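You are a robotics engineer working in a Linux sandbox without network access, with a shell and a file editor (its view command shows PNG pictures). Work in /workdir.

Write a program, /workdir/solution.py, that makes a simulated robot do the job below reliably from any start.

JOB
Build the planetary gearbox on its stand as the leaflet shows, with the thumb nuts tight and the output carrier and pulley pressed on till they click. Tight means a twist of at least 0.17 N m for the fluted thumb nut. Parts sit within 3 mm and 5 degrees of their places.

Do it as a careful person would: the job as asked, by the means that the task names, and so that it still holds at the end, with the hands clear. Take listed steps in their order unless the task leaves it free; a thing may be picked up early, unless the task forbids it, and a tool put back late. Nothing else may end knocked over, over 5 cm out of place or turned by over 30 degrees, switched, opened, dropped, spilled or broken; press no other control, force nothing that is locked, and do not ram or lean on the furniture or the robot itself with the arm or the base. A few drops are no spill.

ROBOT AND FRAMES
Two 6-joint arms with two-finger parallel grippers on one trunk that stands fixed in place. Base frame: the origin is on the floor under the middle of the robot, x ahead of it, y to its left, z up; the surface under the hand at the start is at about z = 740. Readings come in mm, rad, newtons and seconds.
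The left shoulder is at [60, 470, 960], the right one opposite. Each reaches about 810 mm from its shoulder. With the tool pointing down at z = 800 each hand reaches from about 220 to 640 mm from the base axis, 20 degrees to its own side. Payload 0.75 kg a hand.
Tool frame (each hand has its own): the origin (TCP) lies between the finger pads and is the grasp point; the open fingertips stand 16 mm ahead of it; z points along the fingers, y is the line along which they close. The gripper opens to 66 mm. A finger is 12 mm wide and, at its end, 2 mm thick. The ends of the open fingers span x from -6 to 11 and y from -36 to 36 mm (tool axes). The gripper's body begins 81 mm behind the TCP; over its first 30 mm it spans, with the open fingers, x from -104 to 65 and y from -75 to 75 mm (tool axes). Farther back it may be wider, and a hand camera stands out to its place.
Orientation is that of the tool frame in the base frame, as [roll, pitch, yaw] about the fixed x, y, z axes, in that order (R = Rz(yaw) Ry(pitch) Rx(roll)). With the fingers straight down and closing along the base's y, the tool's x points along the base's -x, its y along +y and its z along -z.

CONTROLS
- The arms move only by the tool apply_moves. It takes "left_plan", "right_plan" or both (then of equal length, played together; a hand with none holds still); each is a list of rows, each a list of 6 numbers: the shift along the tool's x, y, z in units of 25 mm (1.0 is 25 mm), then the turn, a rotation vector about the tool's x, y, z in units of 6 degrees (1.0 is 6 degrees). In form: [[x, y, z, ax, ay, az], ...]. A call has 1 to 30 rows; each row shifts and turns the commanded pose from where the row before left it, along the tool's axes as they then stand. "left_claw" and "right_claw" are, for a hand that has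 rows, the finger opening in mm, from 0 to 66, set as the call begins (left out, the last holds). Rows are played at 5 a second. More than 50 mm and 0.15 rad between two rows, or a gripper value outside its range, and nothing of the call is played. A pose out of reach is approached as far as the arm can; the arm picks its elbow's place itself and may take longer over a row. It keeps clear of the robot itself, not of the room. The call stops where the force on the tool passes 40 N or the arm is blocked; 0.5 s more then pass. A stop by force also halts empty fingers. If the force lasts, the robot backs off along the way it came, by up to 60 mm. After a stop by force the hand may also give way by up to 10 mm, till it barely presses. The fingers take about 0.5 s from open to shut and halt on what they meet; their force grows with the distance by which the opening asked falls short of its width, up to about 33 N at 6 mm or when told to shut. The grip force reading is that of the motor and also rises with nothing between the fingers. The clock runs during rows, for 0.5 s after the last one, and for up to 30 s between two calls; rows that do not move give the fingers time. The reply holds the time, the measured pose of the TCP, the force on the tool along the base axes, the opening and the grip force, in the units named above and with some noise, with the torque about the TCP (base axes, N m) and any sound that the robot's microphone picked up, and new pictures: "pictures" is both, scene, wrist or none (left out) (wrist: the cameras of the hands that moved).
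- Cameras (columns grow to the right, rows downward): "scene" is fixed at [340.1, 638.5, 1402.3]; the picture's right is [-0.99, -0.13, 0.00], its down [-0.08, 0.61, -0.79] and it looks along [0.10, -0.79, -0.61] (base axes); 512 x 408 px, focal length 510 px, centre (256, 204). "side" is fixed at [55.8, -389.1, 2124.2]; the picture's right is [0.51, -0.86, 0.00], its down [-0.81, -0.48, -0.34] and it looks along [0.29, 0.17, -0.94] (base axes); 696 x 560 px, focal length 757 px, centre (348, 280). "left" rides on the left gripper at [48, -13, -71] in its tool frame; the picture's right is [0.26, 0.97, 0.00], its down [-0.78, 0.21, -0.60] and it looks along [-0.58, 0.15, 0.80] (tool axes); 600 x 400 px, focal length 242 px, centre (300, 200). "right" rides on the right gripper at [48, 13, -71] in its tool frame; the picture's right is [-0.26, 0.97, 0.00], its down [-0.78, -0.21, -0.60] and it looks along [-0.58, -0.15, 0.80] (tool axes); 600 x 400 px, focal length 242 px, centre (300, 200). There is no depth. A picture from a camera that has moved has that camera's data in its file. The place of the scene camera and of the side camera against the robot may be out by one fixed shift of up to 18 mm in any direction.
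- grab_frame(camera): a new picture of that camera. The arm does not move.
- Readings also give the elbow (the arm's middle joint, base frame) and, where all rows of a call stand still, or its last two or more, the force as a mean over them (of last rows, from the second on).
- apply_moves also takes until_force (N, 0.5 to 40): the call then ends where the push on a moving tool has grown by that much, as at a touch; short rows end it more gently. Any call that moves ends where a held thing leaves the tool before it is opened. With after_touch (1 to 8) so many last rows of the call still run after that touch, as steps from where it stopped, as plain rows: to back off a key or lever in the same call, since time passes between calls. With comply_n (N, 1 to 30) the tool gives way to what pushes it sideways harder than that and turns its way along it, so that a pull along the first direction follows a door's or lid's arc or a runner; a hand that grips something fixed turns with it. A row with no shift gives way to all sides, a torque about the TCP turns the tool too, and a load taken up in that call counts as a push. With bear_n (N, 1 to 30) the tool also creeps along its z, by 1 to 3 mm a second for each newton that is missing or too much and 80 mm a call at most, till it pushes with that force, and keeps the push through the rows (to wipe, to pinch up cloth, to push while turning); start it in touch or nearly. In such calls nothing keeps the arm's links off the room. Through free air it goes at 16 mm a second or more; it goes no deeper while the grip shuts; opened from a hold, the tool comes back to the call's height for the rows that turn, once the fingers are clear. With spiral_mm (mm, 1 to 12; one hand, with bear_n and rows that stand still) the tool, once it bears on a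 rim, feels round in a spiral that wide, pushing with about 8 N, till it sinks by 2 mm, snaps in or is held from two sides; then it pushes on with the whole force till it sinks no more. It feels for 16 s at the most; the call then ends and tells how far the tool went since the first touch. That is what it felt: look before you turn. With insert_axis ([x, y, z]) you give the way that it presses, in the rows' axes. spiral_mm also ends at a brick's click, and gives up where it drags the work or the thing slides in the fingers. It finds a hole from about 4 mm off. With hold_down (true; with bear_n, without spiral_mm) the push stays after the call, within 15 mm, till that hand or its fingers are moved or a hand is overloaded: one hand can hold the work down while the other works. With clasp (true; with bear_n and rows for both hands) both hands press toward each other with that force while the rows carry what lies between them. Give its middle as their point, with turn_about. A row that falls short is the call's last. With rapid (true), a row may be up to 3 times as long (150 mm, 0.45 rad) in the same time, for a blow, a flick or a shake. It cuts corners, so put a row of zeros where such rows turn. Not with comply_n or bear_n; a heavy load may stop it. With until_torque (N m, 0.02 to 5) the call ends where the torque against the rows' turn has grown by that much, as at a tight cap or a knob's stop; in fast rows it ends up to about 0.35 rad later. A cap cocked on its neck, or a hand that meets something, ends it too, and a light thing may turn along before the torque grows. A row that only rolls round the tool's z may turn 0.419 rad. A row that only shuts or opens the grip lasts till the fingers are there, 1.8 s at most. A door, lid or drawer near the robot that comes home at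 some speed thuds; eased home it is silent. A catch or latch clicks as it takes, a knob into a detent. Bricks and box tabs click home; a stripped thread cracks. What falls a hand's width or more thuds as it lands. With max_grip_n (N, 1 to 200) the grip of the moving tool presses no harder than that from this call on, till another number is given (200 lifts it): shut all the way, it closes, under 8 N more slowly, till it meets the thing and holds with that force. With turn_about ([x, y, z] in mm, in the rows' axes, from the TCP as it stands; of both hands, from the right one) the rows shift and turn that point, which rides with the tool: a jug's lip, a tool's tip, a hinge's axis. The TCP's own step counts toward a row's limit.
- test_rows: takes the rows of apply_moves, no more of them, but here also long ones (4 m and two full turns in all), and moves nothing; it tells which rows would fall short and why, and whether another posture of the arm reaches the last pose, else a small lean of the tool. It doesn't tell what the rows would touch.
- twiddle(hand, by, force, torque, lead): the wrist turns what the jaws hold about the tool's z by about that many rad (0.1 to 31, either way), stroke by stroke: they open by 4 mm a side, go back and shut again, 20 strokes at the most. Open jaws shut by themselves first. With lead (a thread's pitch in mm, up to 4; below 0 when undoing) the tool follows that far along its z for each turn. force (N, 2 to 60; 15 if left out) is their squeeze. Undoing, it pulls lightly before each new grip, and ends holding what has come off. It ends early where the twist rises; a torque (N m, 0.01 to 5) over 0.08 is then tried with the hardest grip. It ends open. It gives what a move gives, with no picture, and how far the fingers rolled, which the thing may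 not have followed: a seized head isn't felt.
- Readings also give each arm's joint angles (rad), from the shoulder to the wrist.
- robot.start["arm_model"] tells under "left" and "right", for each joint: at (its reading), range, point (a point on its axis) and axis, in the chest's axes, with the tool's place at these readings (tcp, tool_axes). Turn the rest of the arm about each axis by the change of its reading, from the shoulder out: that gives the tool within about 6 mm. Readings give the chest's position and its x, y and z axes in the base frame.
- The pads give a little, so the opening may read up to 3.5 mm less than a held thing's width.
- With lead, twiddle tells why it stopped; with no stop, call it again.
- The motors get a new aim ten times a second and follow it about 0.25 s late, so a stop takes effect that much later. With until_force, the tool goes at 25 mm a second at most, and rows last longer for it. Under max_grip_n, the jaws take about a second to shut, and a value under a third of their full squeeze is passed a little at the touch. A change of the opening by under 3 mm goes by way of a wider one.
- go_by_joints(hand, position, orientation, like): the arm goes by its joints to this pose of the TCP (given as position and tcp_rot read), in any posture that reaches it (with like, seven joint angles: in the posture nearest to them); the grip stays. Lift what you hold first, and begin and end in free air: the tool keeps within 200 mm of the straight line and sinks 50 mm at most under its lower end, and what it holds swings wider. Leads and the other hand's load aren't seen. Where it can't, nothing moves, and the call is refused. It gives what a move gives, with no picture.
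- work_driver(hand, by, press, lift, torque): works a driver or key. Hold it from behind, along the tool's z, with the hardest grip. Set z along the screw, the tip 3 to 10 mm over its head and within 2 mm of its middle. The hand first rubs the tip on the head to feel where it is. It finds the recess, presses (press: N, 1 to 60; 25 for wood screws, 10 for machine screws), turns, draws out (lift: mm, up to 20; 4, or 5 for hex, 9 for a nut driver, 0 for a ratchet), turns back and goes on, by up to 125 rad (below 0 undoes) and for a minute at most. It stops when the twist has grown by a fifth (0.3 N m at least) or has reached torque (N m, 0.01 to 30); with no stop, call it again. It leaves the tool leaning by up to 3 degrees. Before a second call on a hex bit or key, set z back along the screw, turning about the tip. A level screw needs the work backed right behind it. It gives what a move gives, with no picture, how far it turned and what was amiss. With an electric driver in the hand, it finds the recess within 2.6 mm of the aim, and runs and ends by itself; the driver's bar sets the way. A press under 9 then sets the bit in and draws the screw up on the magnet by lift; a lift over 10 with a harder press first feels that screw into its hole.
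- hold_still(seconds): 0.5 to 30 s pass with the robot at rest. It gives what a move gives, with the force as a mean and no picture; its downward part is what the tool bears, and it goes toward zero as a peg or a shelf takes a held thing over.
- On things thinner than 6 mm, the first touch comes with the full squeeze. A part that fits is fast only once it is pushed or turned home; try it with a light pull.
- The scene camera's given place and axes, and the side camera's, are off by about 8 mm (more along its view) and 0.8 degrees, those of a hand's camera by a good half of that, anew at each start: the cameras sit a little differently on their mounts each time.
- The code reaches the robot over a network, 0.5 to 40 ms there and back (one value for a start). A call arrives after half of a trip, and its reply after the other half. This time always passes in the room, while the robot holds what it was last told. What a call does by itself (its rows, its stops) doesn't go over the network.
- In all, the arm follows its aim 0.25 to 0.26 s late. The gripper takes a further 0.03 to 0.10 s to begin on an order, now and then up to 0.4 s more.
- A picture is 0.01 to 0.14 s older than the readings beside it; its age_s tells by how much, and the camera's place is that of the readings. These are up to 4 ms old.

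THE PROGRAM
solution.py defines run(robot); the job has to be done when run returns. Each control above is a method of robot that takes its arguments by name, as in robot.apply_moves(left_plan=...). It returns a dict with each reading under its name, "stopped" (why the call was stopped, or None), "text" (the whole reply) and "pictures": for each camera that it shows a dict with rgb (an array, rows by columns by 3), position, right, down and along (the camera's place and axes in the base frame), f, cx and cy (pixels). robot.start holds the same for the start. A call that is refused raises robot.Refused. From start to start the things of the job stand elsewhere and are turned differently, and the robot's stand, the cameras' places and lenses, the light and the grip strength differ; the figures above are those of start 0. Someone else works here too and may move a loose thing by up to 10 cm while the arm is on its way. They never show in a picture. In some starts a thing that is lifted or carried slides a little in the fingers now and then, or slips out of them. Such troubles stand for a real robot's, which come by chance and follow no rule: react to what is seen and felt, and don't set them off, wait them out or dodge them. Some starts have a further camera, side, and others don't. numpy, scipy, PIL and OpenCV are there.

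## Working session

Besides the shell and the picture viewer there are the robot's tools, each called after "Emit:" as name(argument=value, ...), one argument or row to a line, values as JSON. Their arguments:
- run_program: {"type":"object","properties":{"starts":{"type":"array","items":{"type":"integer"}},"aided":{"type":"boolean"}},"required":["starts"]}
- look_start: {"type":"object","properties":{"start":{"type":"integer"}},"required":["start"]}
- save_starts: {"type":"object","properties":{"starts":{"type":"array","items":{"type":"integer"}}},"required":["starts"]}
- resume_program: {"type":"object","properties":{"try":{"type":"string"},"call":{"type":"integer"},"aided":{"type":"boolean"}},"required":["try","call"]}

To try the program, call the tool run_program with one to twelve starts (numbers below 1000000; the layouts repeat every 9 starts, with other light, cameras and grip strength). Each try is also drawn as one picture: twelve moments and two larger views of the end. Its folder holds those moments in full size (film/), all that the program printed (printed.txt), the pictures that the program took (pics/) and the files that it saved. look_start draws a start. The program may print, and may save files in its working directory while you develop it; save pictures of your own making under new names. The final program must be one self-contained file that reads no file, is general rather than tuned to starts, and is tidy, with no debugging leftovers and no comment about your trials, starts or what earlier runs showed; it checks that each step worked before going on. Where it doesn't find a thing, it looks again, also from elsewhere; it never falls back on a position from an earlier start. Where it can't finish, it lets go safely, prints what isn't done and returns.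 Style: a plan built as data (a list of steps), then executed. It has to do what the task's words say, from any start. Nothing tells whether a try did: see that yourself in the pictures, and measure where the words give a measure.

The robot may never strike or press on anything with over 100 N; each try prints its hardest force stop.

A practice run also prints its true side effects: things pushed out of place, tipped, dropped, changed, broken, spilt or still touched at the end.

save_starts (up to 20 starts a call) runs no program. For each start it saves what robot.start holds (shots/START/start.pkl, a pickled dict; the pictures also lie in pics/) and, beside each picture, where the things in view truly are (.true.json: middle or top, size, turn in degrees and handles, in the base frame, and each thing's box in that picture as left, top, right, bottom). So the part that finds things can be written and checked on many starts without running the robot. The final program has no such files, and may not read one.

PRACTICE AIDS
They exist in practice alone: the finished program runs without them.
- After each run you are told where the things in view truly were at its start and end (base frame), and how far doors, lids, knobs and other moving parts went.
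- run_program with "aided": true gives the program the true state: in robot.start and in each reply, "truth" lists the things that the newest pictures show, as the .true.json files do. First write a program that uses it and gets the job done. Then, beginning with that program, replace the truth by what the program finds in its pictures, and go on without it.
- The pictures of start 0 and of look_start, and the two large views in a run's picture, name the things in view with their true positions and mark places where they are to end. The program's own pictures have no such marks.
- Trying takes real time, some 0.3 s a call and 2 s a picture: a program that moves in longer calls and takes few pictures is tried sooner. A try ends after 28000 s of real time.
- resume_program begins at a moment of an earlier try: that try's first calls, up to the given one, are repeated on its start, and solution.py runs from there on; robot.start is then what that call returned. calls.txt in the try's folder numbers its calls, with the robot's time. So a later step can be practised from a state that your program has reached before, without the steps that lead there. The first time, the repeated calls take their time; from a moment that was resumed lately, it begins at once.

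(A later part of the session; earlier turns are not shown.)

```bash
cd /workdir && sed -n '/motor0_fit/,/mishap0/p' runs/029_start2/notes.txt | cut -c1-180; echo; sed -n '/carrier0_picked/,/Traceback/p' runs/029_start4/notes.txt | cut -c1-180
```

```text
[73] MARK motor0_fit
[73] PICK ring left -20.1 46.1 26.4 6.9
[75] look left sta:0.68/0.4 bri:0.60/1.3 rin:0.68/1.6 out:0.71/0.8 pla:0.58/2.1 jit 0.1 -0.4 -0.1
[77] look left sta:0.72/1.6 rin:0.62/2.5 jit -0.2 0.1 0.2
[79] look left rin:0.60/1.8 jit -0.1 0.3 0.3
[85] shifted? 0.26 1.83 0.48 -2.2 0.7 1.4 -0.6 -0.5 -14.4
[85] look left sta:0.72/0.7 rin*:0.47/0.0 jit -0.1 0.0 -0.1
[85]  held off 59.5 127.2 -19.1 | -0.5 -0.0 -19.4 F 3.4 -2.6 -3.5 push -2.3 gap 9.0 truth [651.0, 86.0, 775.0] yaw -99.0 tilt 1
[86] MARK ring0_picked
[86] TURN -inf -120.8 45.4
[86] MISHAP it can't be brought to its place as it is held
[86] MARK ring0_mishap0

[139] MARK carrier0_picked
[139] TURN 8.7 -19.9 45.7
[141] look left car*:0.63/1.5 bri:0.61/0.9 out:0.61/0.7 bea:0.62/1.3 nut:0.78/1.3 jit -0.0 0.1 -0.2
[141]  held off -1.2 -0.9 103.2 | -0.5 0.2 0.1 F -3.7 4.7 -0.3 push -0.6 gap 5.5 truth [585.0, -41.0, 907.0] yaw 0.0 tilt 1
[141] TURN 8.8 -19.9 45.8
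[143] look left sta:0.64/1.6 rin:0.64/0.7 car*:0.61/0.6 bri:0.62/0.9 out:0.63/1.2 pla:0.63/1.1 bea:0.55/0.9 nut:0.67/0.8 jit -0.1 0.3 -0.1
[143]  held off 0.3 -0.7 34.6 | -0.3 -0.0 0.1 F 0.1 -0.5 0.4 push 0.3 gap 5.5 truth [586.0, -41.0, 839.0] yaw 0.0 tilt 1
[145] shifted? 0.53 0.66 0.54 -0.1 0.1 0.1 0.4 0.2 -0.1
[145] look left sta:0.65/1.3 rin:0.62/0.8 car*:0.53/0.7 bri:0.62/0.7 out:0.64/0.7 pla:0.57/0.6 bea:0.56/0.8 nut:0.67/1.0 jit -0.1 0.3 -0.1
[145]  held off -0.6 -0.6 24.5 | -0.3 -0.1 -0.3 F 0.1 0.3 1.0 push 0.9 gap 5.5 truth [585.0, -41.0, 829.0] yaw 0.0 tilt 1
[148] shifted? 0.53 0.61 0.54 0.0 0.0 0.1 0.3 0.1 -0.0
[148] look left sta:0.67/0.9 rin:0.65/0.7 car*:0.53/0.6 bri:0.61/0.4 out:0.64/0.8 pla:0.74/0.8 bea:0.56/0.7 nut:0.68/0.8 jit 0.1 0.2 0.1
[148]  held off 0.2 0.1 20.7 | -0.2 -0.1 0.1 F 1.1 -1.3 0.2 push 0.5 gap 5.5 truth [586.0, -40.0, 825.0] yaw 0.0 tilt 1
[162] look left sta:0.69/0.8 rin:0.63/0.9 car:0.63/2.7 bri:0.61/0.7 out:0.64/0.9 pla:0.56/1.4 bea:0.57/0.8 nut:0.67/0.8 jit 0.0 0.1 -0.0
[162] PLACED carrier True off -1.5 1.0 1.3 | -1.0 -0.7 3.5 truth [584.0, -39.0, 805.0] yaw 4.0 tilt 0
[163] MARK carrier0_fit
[163] PICK sun right 0.1 46.0 31.6 7.7
[166] look right sta:0.60/1.2 rin:0.59/0.6 car:0.56/3.5 mot:0.64/0.3 bri:0.55/1.1 out:0.58/1.2 sun:0.56/3.1 bea:0.47/0.1 jit 0.1 0.1 -0.1
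[168] look right sta:0.57/2.1 rin:0.53/2.6 car:0.58/3.3 sun:0.59/1.4 pla:0.63/1.1 jit 0.1 -0.5 0.3
[170] look right sta:0.60/2.3 rin:0.55/2.1 mot:0.52/0.6 sun:0.63/1.6 pla:0.65/2.0 jit -0.1 -0.6 0.1
[175] look right sta:0.56/1.3 rin:0.50/1.7 car:0.54/1.6 mot:0.66/0.7 sun*:0.59/0.8 pla:0.65/1.1 jit 0.0 -0.2 0.1
[175]  held off -81.2 -23.0 -25.7 | -0.3 -0.5 0.2 F 2.3 3.2 -2.7 push -1.5 gap 13.7 truth [504.0, -64.0, 778.0] yaw -104.0 tilt 0
[176] MARK sun0_picked
[176] TURN 6.4 -0.2 45.4
[178] look right sta:0.70/0.7 rin:0.65/1.1 car:0.58/1.5 mot:0.60/0.7 sun*:0.62/1.3 bri:0.56/1.2 bea:0.47/1.0 jit 0.1 0.1 0.2
[178]  held off 0.6 -0.3 100.8 | 0.8 -0.4 0.4 F -3.9 -4.3 -0.2 push -0.5 gap 13.7 truth [586.0, -40.0, 904.0] yaw -104.0 tilt 0
[178] TURN 7.4 -0.6 45.4
[180] look right sta:0.68/0.6 rin:0.55/0.8 car:0.58/1.6 sun*:0.59/1.1 bri:0.56/1.4 jit -0.1 -0.1 0.0
[180]  held off 1.9 -0.5 30.5 | -0.4 -0.1 -0.1 F 0.5 0.4 1.2 push 1.2 gap 13.7 truth [587.0, -40.0, 834.0] yaw -105.0 tilt 1
[182] look right sta:0.66/1.1 rin:0.56/0.8 car:0.56/1.4 sun*:0.59/0.2 bri:0.54/1.5 jit 0.0 -0.3 0.1
[182]  held off -0.9 0.9 17.3 | -0.0 0.3 -0.1 F 0.1 0.6 0.9 push 0.9 gap 13.7 truth [585.0, -39.0, 821.0] yaw -105.0 tilt 1
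[188] look right sta:0.66/1.0 rin:0.53/0.9 car:0.61/1.4 sun*:0.60/0.4 bri:0.55/1.4 jit -0.2 -0.2 0.1
[188]  held off 0.3 -0.6 16.4 | -0.2 -0.1 -0.1 F -1.3 -1.4 0.3 push -0.0 gap 13.7 truth [586.0, -41.0, 820.0] yaw -105.0 tilt 1
[192] off -0.0 0.3 12.9 | -0.1 -0.2 -0.0 F -0.9 -1.6 3.0 push 2.5 gap 13.7 
[193] off 0.3 0.5 12.9 | 0.1 -0.3 -0.1 F -0.9 -0.1 4.9 push 4.6 gap 13.7 stuck
[194] off 0.3 0.6 12.8 | -0.2 -0.2 0.2 F -4.8 -4.5 4.9 push 3.6 gap 13.7 stuck
[195] look right sta:0.65/0.9 rin:0.54/0.6 car:0.55/2.9 sun*:0.58/0.5 bri:0.54/1.7 jit -0.3 -0.1 -0.0
[195]  held off 0.1 0.7 12.8 | 0.0 0.0 0.2 F -4.6 -4.5 5.0 push 3.7 gap 13.7 truth [586.0, -39.0, 816.0] yaw -104.0 tilt 1
[196] off 0.1 0.7 12.7 | 0.1 0.0 0.2 F -1.1 -0.1 3.7 push 3.4 gap 13.7 stuck
[197] off -0.1 0.6 12.5 | 0.3 0.1 -0.0 F -2.2 -1.7 3.2 push 2.7 gap 13.7 stuck
[198] off -1.0 -0.7 9.4 | -0.0 0.0 -0.6 F -3.6 -3.3 -0.2 push -1.1 gap 13.7 stuck
[205] look right sta:0.66/1.1 rin:0.55/0.7 car:0.55/3.1 sun:0.66/1.6 bri:0.55/1.4 jit -0.3 -0.1 0.1
[205] PLACED sun True off -1.0 -0.6 0.6 | -0.6 0.3 2.0 truth [585.0, -41.0, 804.0] yaw -105.0 tilt 0
[206] MARK sun0_fit
[206] PICK planet right 75.9 37.9 31.6 10.0
[208] look right sta:0.67/1.4 rin:0.55/1.0 car:0.68/2.7 sun:0.63/1.3 bri:0.54/1.8 pul:0.52/1.4 pla:0.51/1.4 pla:0.51/0.5 pla:0.44/1.3 pla:0.47/1.3 jit 0.2 0.2 -0.1
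[210] look right bri:0.67/1.8 pla:0.62/1.5 pla:0.66/1.5 pla:0.55/1.1 jit -0.0 0.4 -0.1
[212] look right pla:0.59/1.3 pla:0.66/1.4 pla:0.49/1.0 jit -0.1 0.2 -0.3
[217] shifted? 0.23 3.19 0.60 1.0 3.8 0.6 2.3 -0.0 -0.7
[217] look right pla*:0.60/0.1 bri:0.66/1.4 pla:0.65/1.6 jit -0.1 0.2 -0.1
[217]  held off -109.9 -131.7 -24.2 | 2.3 0.3 -8.9 F 2.6 1.0 -2.5 push -1.6 gap 13.7 truth [500.0, -172.0, 780.0] yaw 31.0 tilt 2
[218] MARK planet0_picked
[218] TURN 5.4 24.4 35.7
[220] look right sta:0.76/0.7 rin:0.55/0.8 car:0.65/0.9 mot:0.76/0.2 sun:0.49/1.3 pla*:0.60/2.2 bri:0.58/0.7 out:0.55/1.1 pla:0.51/1.5 bea:0.55/1.5 jit 0.3 0.2 0.1
[220]  held off 0.0 0.7 103.1 | 0.3 -0.6 0.8 F -4.7 -4.5 -0.7 push -0.9 gap 13.3 truth [609.0, -38.0, 906.0] yaw -20.0 tilt 1
[220] TURN 5.2 23.9 35.3
[222] look right sta:0.71/1.5 rin:0.59/1.4 car:0.50/1.2 sun:0.59/1.2 pla*:0.61/1.0 bri:0.56/1.5 pla:0.57/0.6 jit 0.2 0.1 0.3
[222]  held off 0.5 -1.0 40.0 | 0.0 0.0 -0.2 F 0.4 0.7 1.0 push 1.0 gap 13.3 truth [609.0, -40.0, 843.0] yaw -21.0 tilt 1
[224] look right sta:0.70/0.9 rin:0.59/1.3 car:0.57/1.0 sun:0.62/0.9 pla*:0.58/0.9 bri:0.56/1.7 pla:0.61/0.5 jit 0.2 -0.2 0.1
[224]  held off -0.5 -0.8 30.2 | -0.1 0.3 -0.4 F -1.4 -1.8 0.9 push 0.4 gap 13.3 truth [608.0, -39.0, 833.0] yaw -21.0 tilt 1
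[230] look right sta:0.71/1.8 rin:0.60/1.2 car:0.46/3.1 sun:0.57/1.3 pla*:0.58/1.1 bri:0.54/1.9 jit 0.1 -0.1 0.5
[230]  held off -1.1 0.4 27.0 | -0.5 -0.0 -0.2 F 1.7 1.5 0.6 push 0.9 gap 13.3 truth [607.0, -38.0, 829.0] yaw -21.0 tilt 1
[243] off 0.4 0.5 3.6 | 0.2 -0.1 0.2 F 2.5 1.8 2.5 push 3.0 gap 13.3 
[247] look right sta:0.67/1.4 rin:0.53/1.7 car:0.58/2.0 sun:0.62/1.0 pla:0.58/1.7 bri:0.53/1.3 jit 0.1 0.0 0.3
[247] PLACED planet True off 0.3 -0.2 1.5 | -1.8 0.2 1.6 truth [609.0, -38.0, 804.0] yaw -22.0 tilt 0
[248] MARK planet0_fit
[248] PICK planet right 89.2 38.0 31.6 10.8
[250] look right sta:0.59/1.9 rin:0.51/2.7 car:0.60/2.5 sun:0.62/1.1 pla:0.54/4.2 pul:0.61/3.3 pla:0.46/1.3 pla:0.51/0.6 pla:0.55/1.5 jit 0.3 -0.1 -0.1
[252] look right pla:0.59/0.7 pla:0.57/1.0 jit 0.1 -0.1 -0.0
[254] look right pla:0.59/0.9 pla:0.58/1.4 jit 0.2 -0.1 0.1
[260] look right pla*:0.56/1.4 pla:0.50/0.7 jit 0.0 -0.0 -0.1
[260]  held off -141.8 -110.8 -24.1 | 1.8 1.5 3.4 F 2.8 1.4 -2.3 push -1.2 gap 13.7 truth [442.0, -129.0, 781.0] yaw 100.0 tilt 1
[261] MARK planet1_picked
[261] TURN 7.4 56.1 36.2
[263] look right sta:0.69/1.1 rin:0.59/1.5 car:0.71/1.0 sun:0.59/0.6 pla*:0.58/1.1 pla:0.69/0.4 jit 0.3 0.0 0.0
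[263]  held off 1.1 0.5 102.5 | -0.4 -0.5 0.2 F -5.3 -3.9 -0.5 push -0.7 gap 13.7 truth [584.0, -16.0, 906.0] yaw 67.0 tilt 1
[263] TURN 7.5 56.1 36.6
[265] look right sta:0.71/1.3 rin:0.63/1.6 car:0.67/1.3 sun:0.66/0.3 pla:0.60/1.8 pla*:0.58/1.3 bri:0.66/0.6 jit 0.1 0.0 0.1
[265]  held off -0.4 -0.0 40.9 | -0.0 0.3 0.3 F 0.5 0.8 1.2 push 1.2 gap 13.7 truth [582.0, -17.0, 844.0] yaw 66.0 tilt 1
[267] look right sta:0.69/1.0 rin:0.59/1.3 car:0.62/1.2 sun:0.65/0.7 pla:0.60/1.1 pla*:0.57/0.4 jit 0.0 -0.0 0.2
[267]  held off 0.8 -0.6 32.8 | 0.1 -0.1 -0.2 F 0.6 0.3 1.1 push 1.1 gap 13.7 truth [583.0, -17.0, 836.0] yaw 66.0 tilt 1
[270] look right sta:0.66/0.8 rin:0.60/1.3 car:0.62/0.8 sun:0.63/0.3 pla:0.58/1.2 pla*:0.56/0.3 jit -0.0 -0.1 0.2
[270]  held off 0.1 -0.3 28.3 | -0.2 -0.1 -0.1 F -1.1 -0.8 0.6 push 0.3 gap 13.7 truth [583.0, -17.0, 831.0] yaw 66.0 tilt 1
[285] look right sta:0.66/1.2 rin:0.61/1.0 car:0.67/2.2 sun:0.63/1.3 pla:0.61/1.4 pla:0.58/1.8 jit 0.0 0.0 0.2
[285] PLACED planet True off 0.2 -0.4 2.7 | -1.5 -0.2 0.4 truth [583.0, -17.0, 804.0] yaw 67.0 tilt 0
[286] Traceback (most recent call last):
```

```bash
cd /workdir && sed -n '/ring0_picked/,/Traceback/p' runs/029_start9/notes.txt | grep -v ' look ' | cut -c1-180
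```

```text
[101] MARK ring0_picked
[101] TURN 5.6 -14.8 46.1
[103]  held off -3.1 -3.4 109.7 | -0.3 0.2 -0.0 F -3.7 5.6 -0.6 push -0.8 gap 9.0 truth [539.0, -93.0, 904.0] yaw -90.0 tilt 0
[103] TURN 5.7 -14.8 46.2
[105]  held off 2.5 2.7 73.1 | -0.2 -0.2 0.0 F 0.7 -1.0 0.3 push 0.3 gap 9.0 truth [545.0, -87.0, 867.0] yaw -90.0 tilt 0
[107]  held off -0.0 0.2 61.5 | 0.0 0.3 0.2 F -3.3 5.4 -0.2 push -0.9 gap 9.0 truth [542.0, -90.0, 856.0] yaw -90.0 tilt 0
[108]  held off 0.1 -0.0 61.6 | 0.0 0.2 0.2 F -3.3 4.7 -0.2 push -0.9 gap 9.0 truth [542.0, -90.0, 856.0] yaw -90.0 tilt 0
[134] off 0.6 -0.5 1.0 | -0.3 -0.1 0.1 F -10.3 12.3 6.1 push 3.1 gap 8.7 
[135] off 0.6 -0.6 0.8 | -0.2 -0.1 0.3 F -6.1 7.4 5.6 push 4.1 gap 8.7 stuck
[139] PLACED ring True off 0.3 0.1 0.2 | 0.1 -0.1 0.1 truth [542.0, -90.0, 795.0] yaw -90.0 tilt 0
[140] MARK ring0_fit
[140] PICK carrier left -3.0 46.0 23.8 12.6
[157]  held off 75.0 289.4 -19.2 | -0.4 -0.5 20.9 F 2.6 -1.8 -2.4 push -1.5 gap 5.3 truth [615.0, 197.0, 786.0] yaw -69.0 tilt 0
[158] MARK carrier0_picked
[158] TURN 9.5 -23.7 45.6
[160]  held off -3.4 -2.2 100.2 | -0.6 0.0 0.2 F -3.6 6.1 -0.4 push -0.7 gap 5.3 truth [532.0, -93.0, 905.0] yaw -90.0 tilt 1
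[160] TURN 9.7 -23.8 45.9
[162]  held off 2.1 2.0 35.5 | -0.3 -0.4 0.1 F 0.7 -1.0 0.9 push 1.0 gap 5.3 truth [538.0, -88.0, 840.0] yaw -90.0 tilt 0
[164]  held off 1.9 -0.4 23.1 | 0.2 0.0 0.2 F -2.9 5.2 0.7 push -0.2 gap 5.3 truth [537.0, -91.0, 827.0] yaw -90.0 tilt 1
[170]  held off -0.1 -0.7 22.6 | -0.4 -0.2 -0.3 F 3.1 -5.6 -1.8 push -0.8 gap 5.3 truth [535.0, -91.0, 827.0] yaw -90.0 tilt 0
[189] PLACED carrier True off 0.1 0.2 0.7 | -0.3 -0.3 4.0 truth [535.0, -90.0, 805.0] yaw -86.0 tilt 0
[190] MARK carrier0_fit
[190] PICK sun right 2.8 38.0 31.6 8.8
[208]  held off -184.6 -35.6 -21.2 | 1.0 -0.9 -9.4 F 1.1 2.0 -2.1 push -1.1 gap 13.8 truth [351.0, -123.0, 782.0] yaw -113.0 tilt 0
[209] MARK sun0_picked
[209] TURN 5.4 12.1 37.5
[211]  held off 0.1 -0.8 100.7 | 0.1 -0.0 -0.4 F -1.9 -2.0 0.4 push 0.1 gap 13.8 truth [536.0, -91.0, 903.0] yaw -104.0 tilt 1
[211] TURN 6.6 12.1 37.5
[213]  held off 0.1 0.2 28.6 | -0.0 0.0 0.6 F 0.3 0.5 1.2 push 1.1 gap 13.8 truth [536.0, -90.0, 831.0] yaw -104.0 tilt 1
[215]  held off 0.2 -0.6 17.7 | -0.4 0.5 0.6 F -0.3 -0.6 0.9 push 0.7 gap 13.8 truth [536.0, -91.0, 820.0] yaw -104.0 tilt 1
[216]  held off 0.1 -0.6 17.3 | -0.5 0.6 0.7 F -0.3 -0.5 0.7 push 0.5 gap 13.8 truth [536.0, -91.0, 820.0] yaw -104.0 tilt 1
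[220] off 0.8 0.5 13.4 | 0.3 -0.5 -0.1 F -1.8 -1.1 4.7 push 4.1 gap 13.8 
[221] off -0.0 -0.1 11.5 | 0.1 -0.2 -0.0 F -2.0 -0.7 1.3 push 0.8 gap 13.8 stuck
[229] PLACED sun True off -0.2 -0.3 -0.2 | -1.0 0.5 -0.5 truth [535.0, -91.0, 804.0] yaw -105.0 tilt 0
[230] MARK sun0_fit
[230] PICK planet right 4.2 30.0 31.6 12.6
[243]  held off -107.7 -51.1 -22.0 | -0.4 -0.2 11.1 F 1.1 1.0 -2.5 push -2.0 gap 13.8 truth [451.0, -138.0, 781.0] yaw 18.0 tilt 1
[244] MARK planet0_picked
[244] TURN 7.8 52.8 30.0
[246]  held off 0.1 -0.3 101.3 | 0.5 0.0 -0.1 F -3.4 -2.5 -0.2 push -0.3 gap 13.8 truth [559.0, -89.0, 904.0] yaw 67.0 tilt 1
[246] TURN 7.8 52.9 29.9
[248]  held off -0.3 -0.2 40.9 | 0.1 0.4 0.4 F 0.5 0.2 1.1 push 1.1 gap 13.8 truth [559.0, -89.0, 843.0] yaw 67.0 tilt 1
[250]  held off 0.9 0.6 31.1 | 0.3 -0.0 0.1 F 0.4 0.0 1.0 push 1.0 gap 13.8 truth [560.0, -88.0, 833.0] yaw 66.0 tilt 1
[256]  held off -0.3 -0.4 27.9 | -0.1 0.7 -0.3 F -2.0 -1.2 -0.4 push -0.7 gap 13.8 truth [559.0, -89.0, 830.0] yaw 66.0 tilt 1
[273] PLACED planet True off -0.2 0.3 1.3 | 0.4 0.7 -0.9 truth [559.0, -89.0, 804.0] yaw 66.0 tilt 0
[274] MARK planet0_fit
[274] PICK planet right 78.2 33.9 31.6 11.0
[288]  held off 17.0 -137.3 -21.8 | 0.1 -0.4 19.3 F 3.1 0.8 -1.9 push -0.8 gap 13.8 truth [548.0, -204.0, 782.0] yaw 86.0 tilt 1
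[289] MARK planet1_picked
[289] TURN 7.8 58.4 33.7
[291]  held off -3.3 0.8 100.8 | -0.3 -0.3 0.1 F -3.0 -2.1 0.2 push -0.2 gap 13.8 truth [530.0, -66.0, 904.0] yaw 67.0 tilt 1
[291] TURN 7.8 58.4 33.9
[293]  held off 1.5 -0.4 40.2 | -0.1 -0.3 -0.1 F 0.4 0.2 1.2 push 1.2 gap 13.8 truth [535.0, -67.0, 843.0] yaw 67.0 tilt 1
[295]  held off 0.5 -0.0 30.1 | 0.1 0.6 -0.2 F -1.6 -1.1 0.6 push 0.4 gap 13.8 truth [534.0, -67.0, 833.0] yaw 67.0 tilt 0
[296]  held off 0.6 -0.0 30.0 | 0.2 0.6 -0.4 F -1.6 -1.2 0.3 push 0.1 gap 13.8 truth [534.0, -67.0, 832.0] yaw 67.0 tilt 0
[311] PLACED planet True off 0.3 -0.4 3.2 | -0.2 0.5 5.2 truth [532.0, -67.0, 804.0] yaw 67.0 tilt 0
[312] Traceback (most recent call last):
```

```bash
cd /workdir && ls && wc -l src/* x/dev_head.py x/m.py && cat src/90_builder.py
```

```text
bprior.pkl
bstate.pkl
build.py
bundle.py
dev.py
dims.pkl
fingerfit.py
kin0.py
lib0.py
mont.py
notes.sh
pics
plot.py
py
runs
seg.pkl
shots
solution.py
src
start0
sum.sh
truth.py
v
x
   87 src/10_geometry.py
  135 src/20_shapes.py
   57 src/25_parts.py
  174 src/30_vision.py
   82 src/40_gripper.py
  215 src/50_arm.py
  142 src/60_map.py
  128 src/65_finding.py
   99 src/70_planner.py
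  147 src/80_scout.py
  339 src/90_builder.py
   58 x/dev_head.py
    1 x/m.py
 1664 total


# ---------------------------------------------------------------- building

SLID = variances(3, 3, 3, 0.15, 0.15, 0.15)
STIRRED = variances(0.2, 0.2, 0.1, 0.002, 0.002, 0.04)
PITCH = 1.0                             # of the studs' thread
TIGHT, AMPLY_TIGHT = 0.19, 0.27         # N m


class Mishap(Exception):
    """This attempt has failed, but another may work."""


class Builder(Scout):
    """Carries out the steps of the plan. It works on one part at a time."""

    def __init__(self, robot):
        super().__init__(robot)
        self.kind, self.number, self.part, self.arm, self.turn = None, 0, None, self.arms[1], 0.0

    # ---- where the part is to go

    @property
    def fitting(self):
        return FITTING[self.kind]

    def built(self, kind):
        return [thing for thing in self.map.all(kind) if thing.built_in]

    def seat(self):
        """The part's pose when it is home, going by the parts that are there. Gears are turned so as to mesh."""
        ahead = yaw_of(self.stand.pose)

        def on(kind, yaw=0.0, radius=0.0, angle=0.0):
            x, y, _ = self.built(kind)[0].place + rot_z(ahead + angle) @ [radius, 0, 0]
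            return upright(x, y, TABLE + self.fitting.seat, ahead + yaw + self.turn)

        def angle_of(kind, period):
            return wrap(yaw_of(self.built(kind)[0].pose) - ahead, period)

        if self.kind in ("motor", "ring", "bridge"):
            return on("stand")
        if self.kind == "nut":
            return on("stand", 0, STUD_CIRCLE, self.number * rad(120))
        if self.kind == "carrier":
            return on("motor")
        carrier, ring = angle_of("carrier", rad(90)), angle_of("ring", rad(10))
        if self.kind == "sun":
            return on("motor", 4 * carrier - 3 * ring)
        if self.kind == "planet":
            return on("carrier", rad(15) - 2 * carrier + 3 * ring, PIN_CIRCLE, carrier + self.number * rad(90))
        return on("carrier", carrier) if self.kind == "output" else on("output")

    def goal(self, height, aside=(0, 0), yaw=0.0):
        """The tool pose that holds the part so far over its seat."""
        there = shifted(self.seat() @ upright(0, 0, 0, yaw), [*aside, height])
        return there @ inv(self.part.pose) @ inv(from_twist(self.map.jitter))

    def height(self):
        """Of the held part, over its seat."""
        return -self.arm.miss(self.goal(0), self.part.pose[:3, 3])[0][2]

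    def choose_turn(self):
        """Of the turns that leave the part looking the same, takes the one that suits the hand best."""
        terrain, self.turn = self.terrain(self.part), 0.0
        period = self.part.shape.period if self.part.shape.period and self.kind != "nut" else rad(5)
        gaps = [self.fitting.width + RELEASE]
        score, self.turn = max((rating(self.arm, self.goal(self.fitting.let_go, yaw=yaw), gaps, terrain, 0.07)[0], yaw)
                               for yaw in np.arange(0, 2 * np.pi - 0.01, period))
        say("TURN", F(score), F(deg(stance(self.goal(0))[1:])))  # dev
        if score == -np.inf:
            raise Mishap("it can't be brought to its place as it is held")

    # ---- taking and holding

    def rise(self):
        for _ in range(3):
            if stance(self.arm.tool())[0][2] > CRUISE - 15 or self.arm.line(at_cruise(self.arm.tool())):
                break

    def holding(self):
        return self.arm.gap > max(self.fitting.width - 4, 1.5)

    def feel(self):
        if not self.holding():
            raise Mishap("it is not in the fingers")

    def watch(self):
        """Looks at the held part and at what is below it. The part may have slid in the fingers."""
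        self.feel()
        self.map.shake(self.part, variances(0.3, 0.3, 0.3, 0.01, 0.01, 0.01))
        self.photograph(self.arm)
        slid = self.map.has_shifted(self.view, self.part, SLID)
        if self.part not in self.study(self.view) and not slid:
            raise Mishap("it was not made out in the fingers")
        say(" held", self.where(), truth(self.arm, self.part))  # dev

    def take(self):
        self.part = self.find(self.kind)
        self.turn = 0.0
        way = choose_way(self.arms, self.part, shifted(self.seat(), UP * self.fitting.let_go), self.terrain())
        if way is None:
            raise Unfinished(f"no hand can take the {self.kind} where it lies")
        arm = self.arm = way.arm
        grasp = lambda height=0: shifted(self.part.world @ way.hold, UP * height)
        say("PICK", self.kind, arm.side, F(deg(stance(grasp())[1:])), way.gap, F(way.score))  # dev
        self.go(arm, at_cruise(grasp()), claw=way.gap)
        for height in (self.part.shape.top - self.fitting.pinch + 14, 3, None):
            if self.part not in self.look(arm, scan=True):
                raise Mishap("it was not where it had been seen")
            if height is not None:
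                arm.line(grasp(height), step=25 if height > 3 else 8)
        arm.settle(grasp(), 0.7, 0.8)
        in_hand = inv(arm.tool()) @ self.part.world
        arm.rest(claw=0)
        self.feel()
        centred = shifted(in_hand, [0, -carry(in_hand @ way.hold, TIP)[1], 0])
        self.map.put(self.part, centred, variances(1, 1, 1, 0.04, 0.04, 0.06), arm)
        arm.line(shifted(arm.tool(), UP * 30), step=10)
        self.watch()
        self.rise()

    # ---- bringing the part home

    def hover(self):
        """Brings the held part to just over its guide."""
        entry = self.fitting.entry - self.fitting.seat
        self.choose_turn()
        self.go(self.arm, at_cruise(self.goal(entry)))
        self.watch()
        self.choose_turn()
        for above, step in ((68 if self.kind == "motor" else 14, 25), (7, 8)):
            self.arm.line(self.goal(entry + above), step)
            self.watch()
        self.arm.settle(self.goal(entry + 4), 0.6, 2, self.part.pose[:3, 3], tries=5)
        self.watch()

    def lower(self):
        """Lowers the part in small steps. Where it comes to rest too early, it feels round for its way in."""
        entry, floor = self.fitting.entry - self.fitting.seat, self.fitting.let_go
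        lowest, stuck = np.inf, 0
        for _ in range(120):
            height, push = self.height(), self.arm.push()
            if height < floor + 0.5 or height < floor + 1.8 and push > 3.5:
                return
            if height < lowest - 1:
                lowest, stuck = height, 0
            elif push > 2.5:
                stuck += 1
                if stuck > 40:
                    break
                if stuck % 8 == 3:
                    self.watch()
            radius = min(0.35 * np.sqrt(max(stuck - 3, 0)), 2)
            aside = radius * np.array([np.cos(2.4 * stuck), np.sin(2.4 * stuck)])
            yaw = rad(2) * radius * np.sin(0.9 * stuck) * (self.part.shape.turns > 0)
            down = min(2 if height > entry - 3 else 3, height - floor + 0.3, 0.8 * (4.2 - push))
            self.steer(self.goal(0, aside, yaw), 0.7 if stuck or height > entry - 1 else 0.4, max(down, -1))
            if stuck or self.arm.push() > 2.5: say(self.where(), "stuck" * (stuck > 0))  # dev
        raise Mishap("it would not go in")

    def steer(self, goal, gain, down):
        point = self.part.pose[:3, 3]
        shift, turn = self.arm.miss(goal, point)
        self.arm.nudge(np.r_[gain * shift[:2], -down], gain * turn, point)
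        self.feel()

    def press(self):
        """Presses the part on till it clicks."""
        for _ in range(30):
            if self.arm.heard("snap", "click"):
                return
            if self.arm.push() > 25:
                break
            self.steer(self.goal(0), 0.5, 2)
            say("press", self.where())  # dev
        raise Mishap("it did not click")

    def let_go(self):
        """Lets the part go, and looks whether it is home."""
        self.arm.relax()
        self.arm.rest(claw=self.fitting.width + RELEASE)
        above = self.fitting.let_go * (self.kind == "nut")
        self.map.put(self.part, shifted(self.seat(), UP * above), variances(0.7, 0.7, 1.5 + self.fitting.let_go / 2, 0.02, 0.02, 0.06))
        self.part.built_in = True
        for thing in self.map.things:
            if thing.built_in and thing is not self.stand:
                self.map.shake(thing, STIRRED)
        self.arm.line(shifted(self.arm.tool(), UP * 25), step=8)
        seen = self.part in self.look(self.arm)
        say("PLACED", self.kind, seen, self.where(), truth(self.arm, self.part))  # dev
        self.rise()
        off = self.part.place - self.seat()[:3, 3] - UP * above
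        if not seen or norm(off[:2]) > 2 or off[2] > 2.2 or tilt_of(self.part.pose) > rad(4):
            raise Unfinished(f"the {self.kind} is not home")

    def recover(self):
        """Gets the hand back to cruising height, and the map to say where the part is."""
        if self.part.holder is not None and self.holding():
            self.rise()
            return
        if self.part.holder is not None:
            say("LOST at", F(self.part.place))  # dev
            self.forget(self.part)
        self.arm.rest(claw=min(self.fitting.width + 12, OPEN))
        self.rise()

    # ---- the actions of the plan

    def fit(self, kind, number, click=False):
        self.kind, self.number = kind, number
        for _ in range(6):
            try:
                if self.part is None or self.part.holder is None:
                    self.take()
                    mark(self, f"{kind}{number}_picked")  # dev
                self.arm.sounds.clear()
                self.hover()
                self.lower()
                if click:
                    self.press()
                self.let_go()
                return
            except Mishap as mishap:
                reason = mishap
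                say("MISHAP", mishap); mark(self, f"{kind}{number}_mishap{_}")  # dev
                self.recover()
        raise Unfinished(f"the {kind}: {reason}")

    def press_on(self, kind, number):
        self.fit(kind, number, click=True)

    def tighten(self, kind, number):
        self.kind, self.number, self.turn = kind, number, 0.0
        self.part = min(self.built(kind), key=lambda nut: norm(nut.place - self.seat()[:3, 3]))
        wrench = Wrench(self)
        self.arm = wrench.arm
        wrench.approach()
        twist = wrench.screw_down()
        self.arm.line(shifted(self.arm.tool(), UP * 25), step=8)
        self.rise()
        if twist < TIGHT:
            raise Unfinished(f"a nut took a twist of only {twist:.2f} N m")


class Wrench:
    """Turns a nut by strokes about its upright axis: grip, turn, open, go back."""
    PINCH, GAP, LIGHT_GRIP = 6.0, 30.0, 20.0

    def __init__(self, builder):
        self.builder, self.nut, self.sag = builder, builder.part, SAG.copy()
        swing = choose_swing(builder.arms, builder.seat()[:3, 3] + UP * self.PINCH, self.GAP, builder.terrain(self.nut))
        if swing is None:
            raise Unfinished("no hand can turn a nut")
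        self.arm, self.lean, self.first, self.last = swing
        say("SWING", self.arm.side, F(deg(swing[1:])))  # dev

    def pose(self, heading, above=0.0):
        return leaning(self.nut.place + UP * (self.PINCH + above), heading, self.lean)

    def path(self, start, end, step=0.1):
        return [self.arm.solve(self.pose(a)) for a in np.linspace(start, end, int(abs(end - start) / step) + 2)[1:]]

    def height(self):
        return self.nut.place[2] - self.builder.seat()[2, 3]

    def approach(self):
        middle = (self.first + self.last) / 2
        self.builder.go(self.arm, at_cruise(self.pose(middle)), claw=self.GAP + 6)
        for above in (24, 3):
            self.builder.look(self.arm)
            self.arm.line(self.pose(middle, above), step=10)
        self.builder.look(self.arm)
        self.arm.settle(self.pose(middle), 1, 1)
        self.sag = self.arm.aim - self.arm.q - PLAY * self.arm.play
        self.arm.follow(self.path(middle, self.last), self.sag, claw=self.GAP)

    def go_back(self, within):
        path = self.path(self.last, self.first)
        self.arm.follow(path, self.sag, claw=self.GAP)
        self.sag += 0.5 * (path[-1] - self.arm.q)
        self.arm.settle(self.pose(self.first), within, within, tries=4)

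    def spin(self, angle):
        """Quick strokes with a grip so light that it slips once the nut is down. Then looks how far it has got."""
        for _ in range(int(angle / (self.first - self.last)) + 1):
            self.go_back(within=2.5)
            self.arm.follow(self.path(self.first, self.last), self.sag, claw=self.LIGHT_GRIP)
        self.arm.rest(claw=self.GAP)
        self.builder.map.shake(self.nut, variances(0, 0, 0.2 + PITCH * angle / (2 * np.pi), 0, 0, 0.4))
        self.builder.look(self.arm)
        say("spun", F(self.height(), 2), truth(self.arm, self.nut))  # dev

    def slow_stroke(self, claw, enough=np.inf):
        """Turns in small steps till the twist is enough. Returns the twists felt, each the mean of two steps."""
        self.go_back(within=1.0)
        self.arm.rest(claw=claw)
        felt = []
        for q in self.path(self.first, max(self.last, self.first - rad(45)), rad(2.5)):
            self.arm.follow([q], self.sag)
            felt.append(self.arm.twist(self.nut.place))
            if len(felt) > 1 and np.mean(felt[-2:]) > enough:
                break
        self.arm.relax()
        self.arm.rest(claw=self.GAP)
        say("slow", claw, F(felt, 2))  # dev
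        return np.convolve(felt, [0.5, 0.5], "valid")

    def screw_down(self):
        """Returns the twist that the nut has taken."""
        for _ in range(10):
            before = self.height()
            if before < 0.6:
                break
            self.spin(2 * np.pi * min(before - 0.3, 1.5) / PITCH)
            if self.height() > before - 0.1 and self.height() < 2:
                break
        friction = np.median(self.slow_stroke(self.GAP))
        best, stalls = 0.0, 0
        for _ in range(14):
            twist = self.slow_stroke(0, friction + AMPLY_TIGHT).max() - friction
            best, stalls = max(best, twist), stalls + (twist > 0.12)
            if best > AMPLY_TIGHT or stalls >= 4 and best > TIGHT + 0.02:
                break
            if not stalls:
                self.spin(rad(90))
        say("TIGHT", F(best, 2), F(self.height(), 2))  # dev
        return best if self.height() < 2 else 0.0


# ---------------------------------------------------------------- the plan

Step = namedtuple("Step", "action kind number", defaults=[0])
PLAN = [Step("fit", "motor"), Step("fit", "ring"), Step("fit", "carrier"), Step("fit", "sun"),
        *(Step("fit", "planet", pin) for pin in (0, 1, 3, 2)),
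        Step("press_on", "output"), Step("fit", "bridge"),
        *(Step(action, "nut", stud) for stud in range(3) for action in ("fit", "tighten")),
        Step("fit", "bearing"), Step("fit", "collar"), Step("press_on", "pulley")]
```

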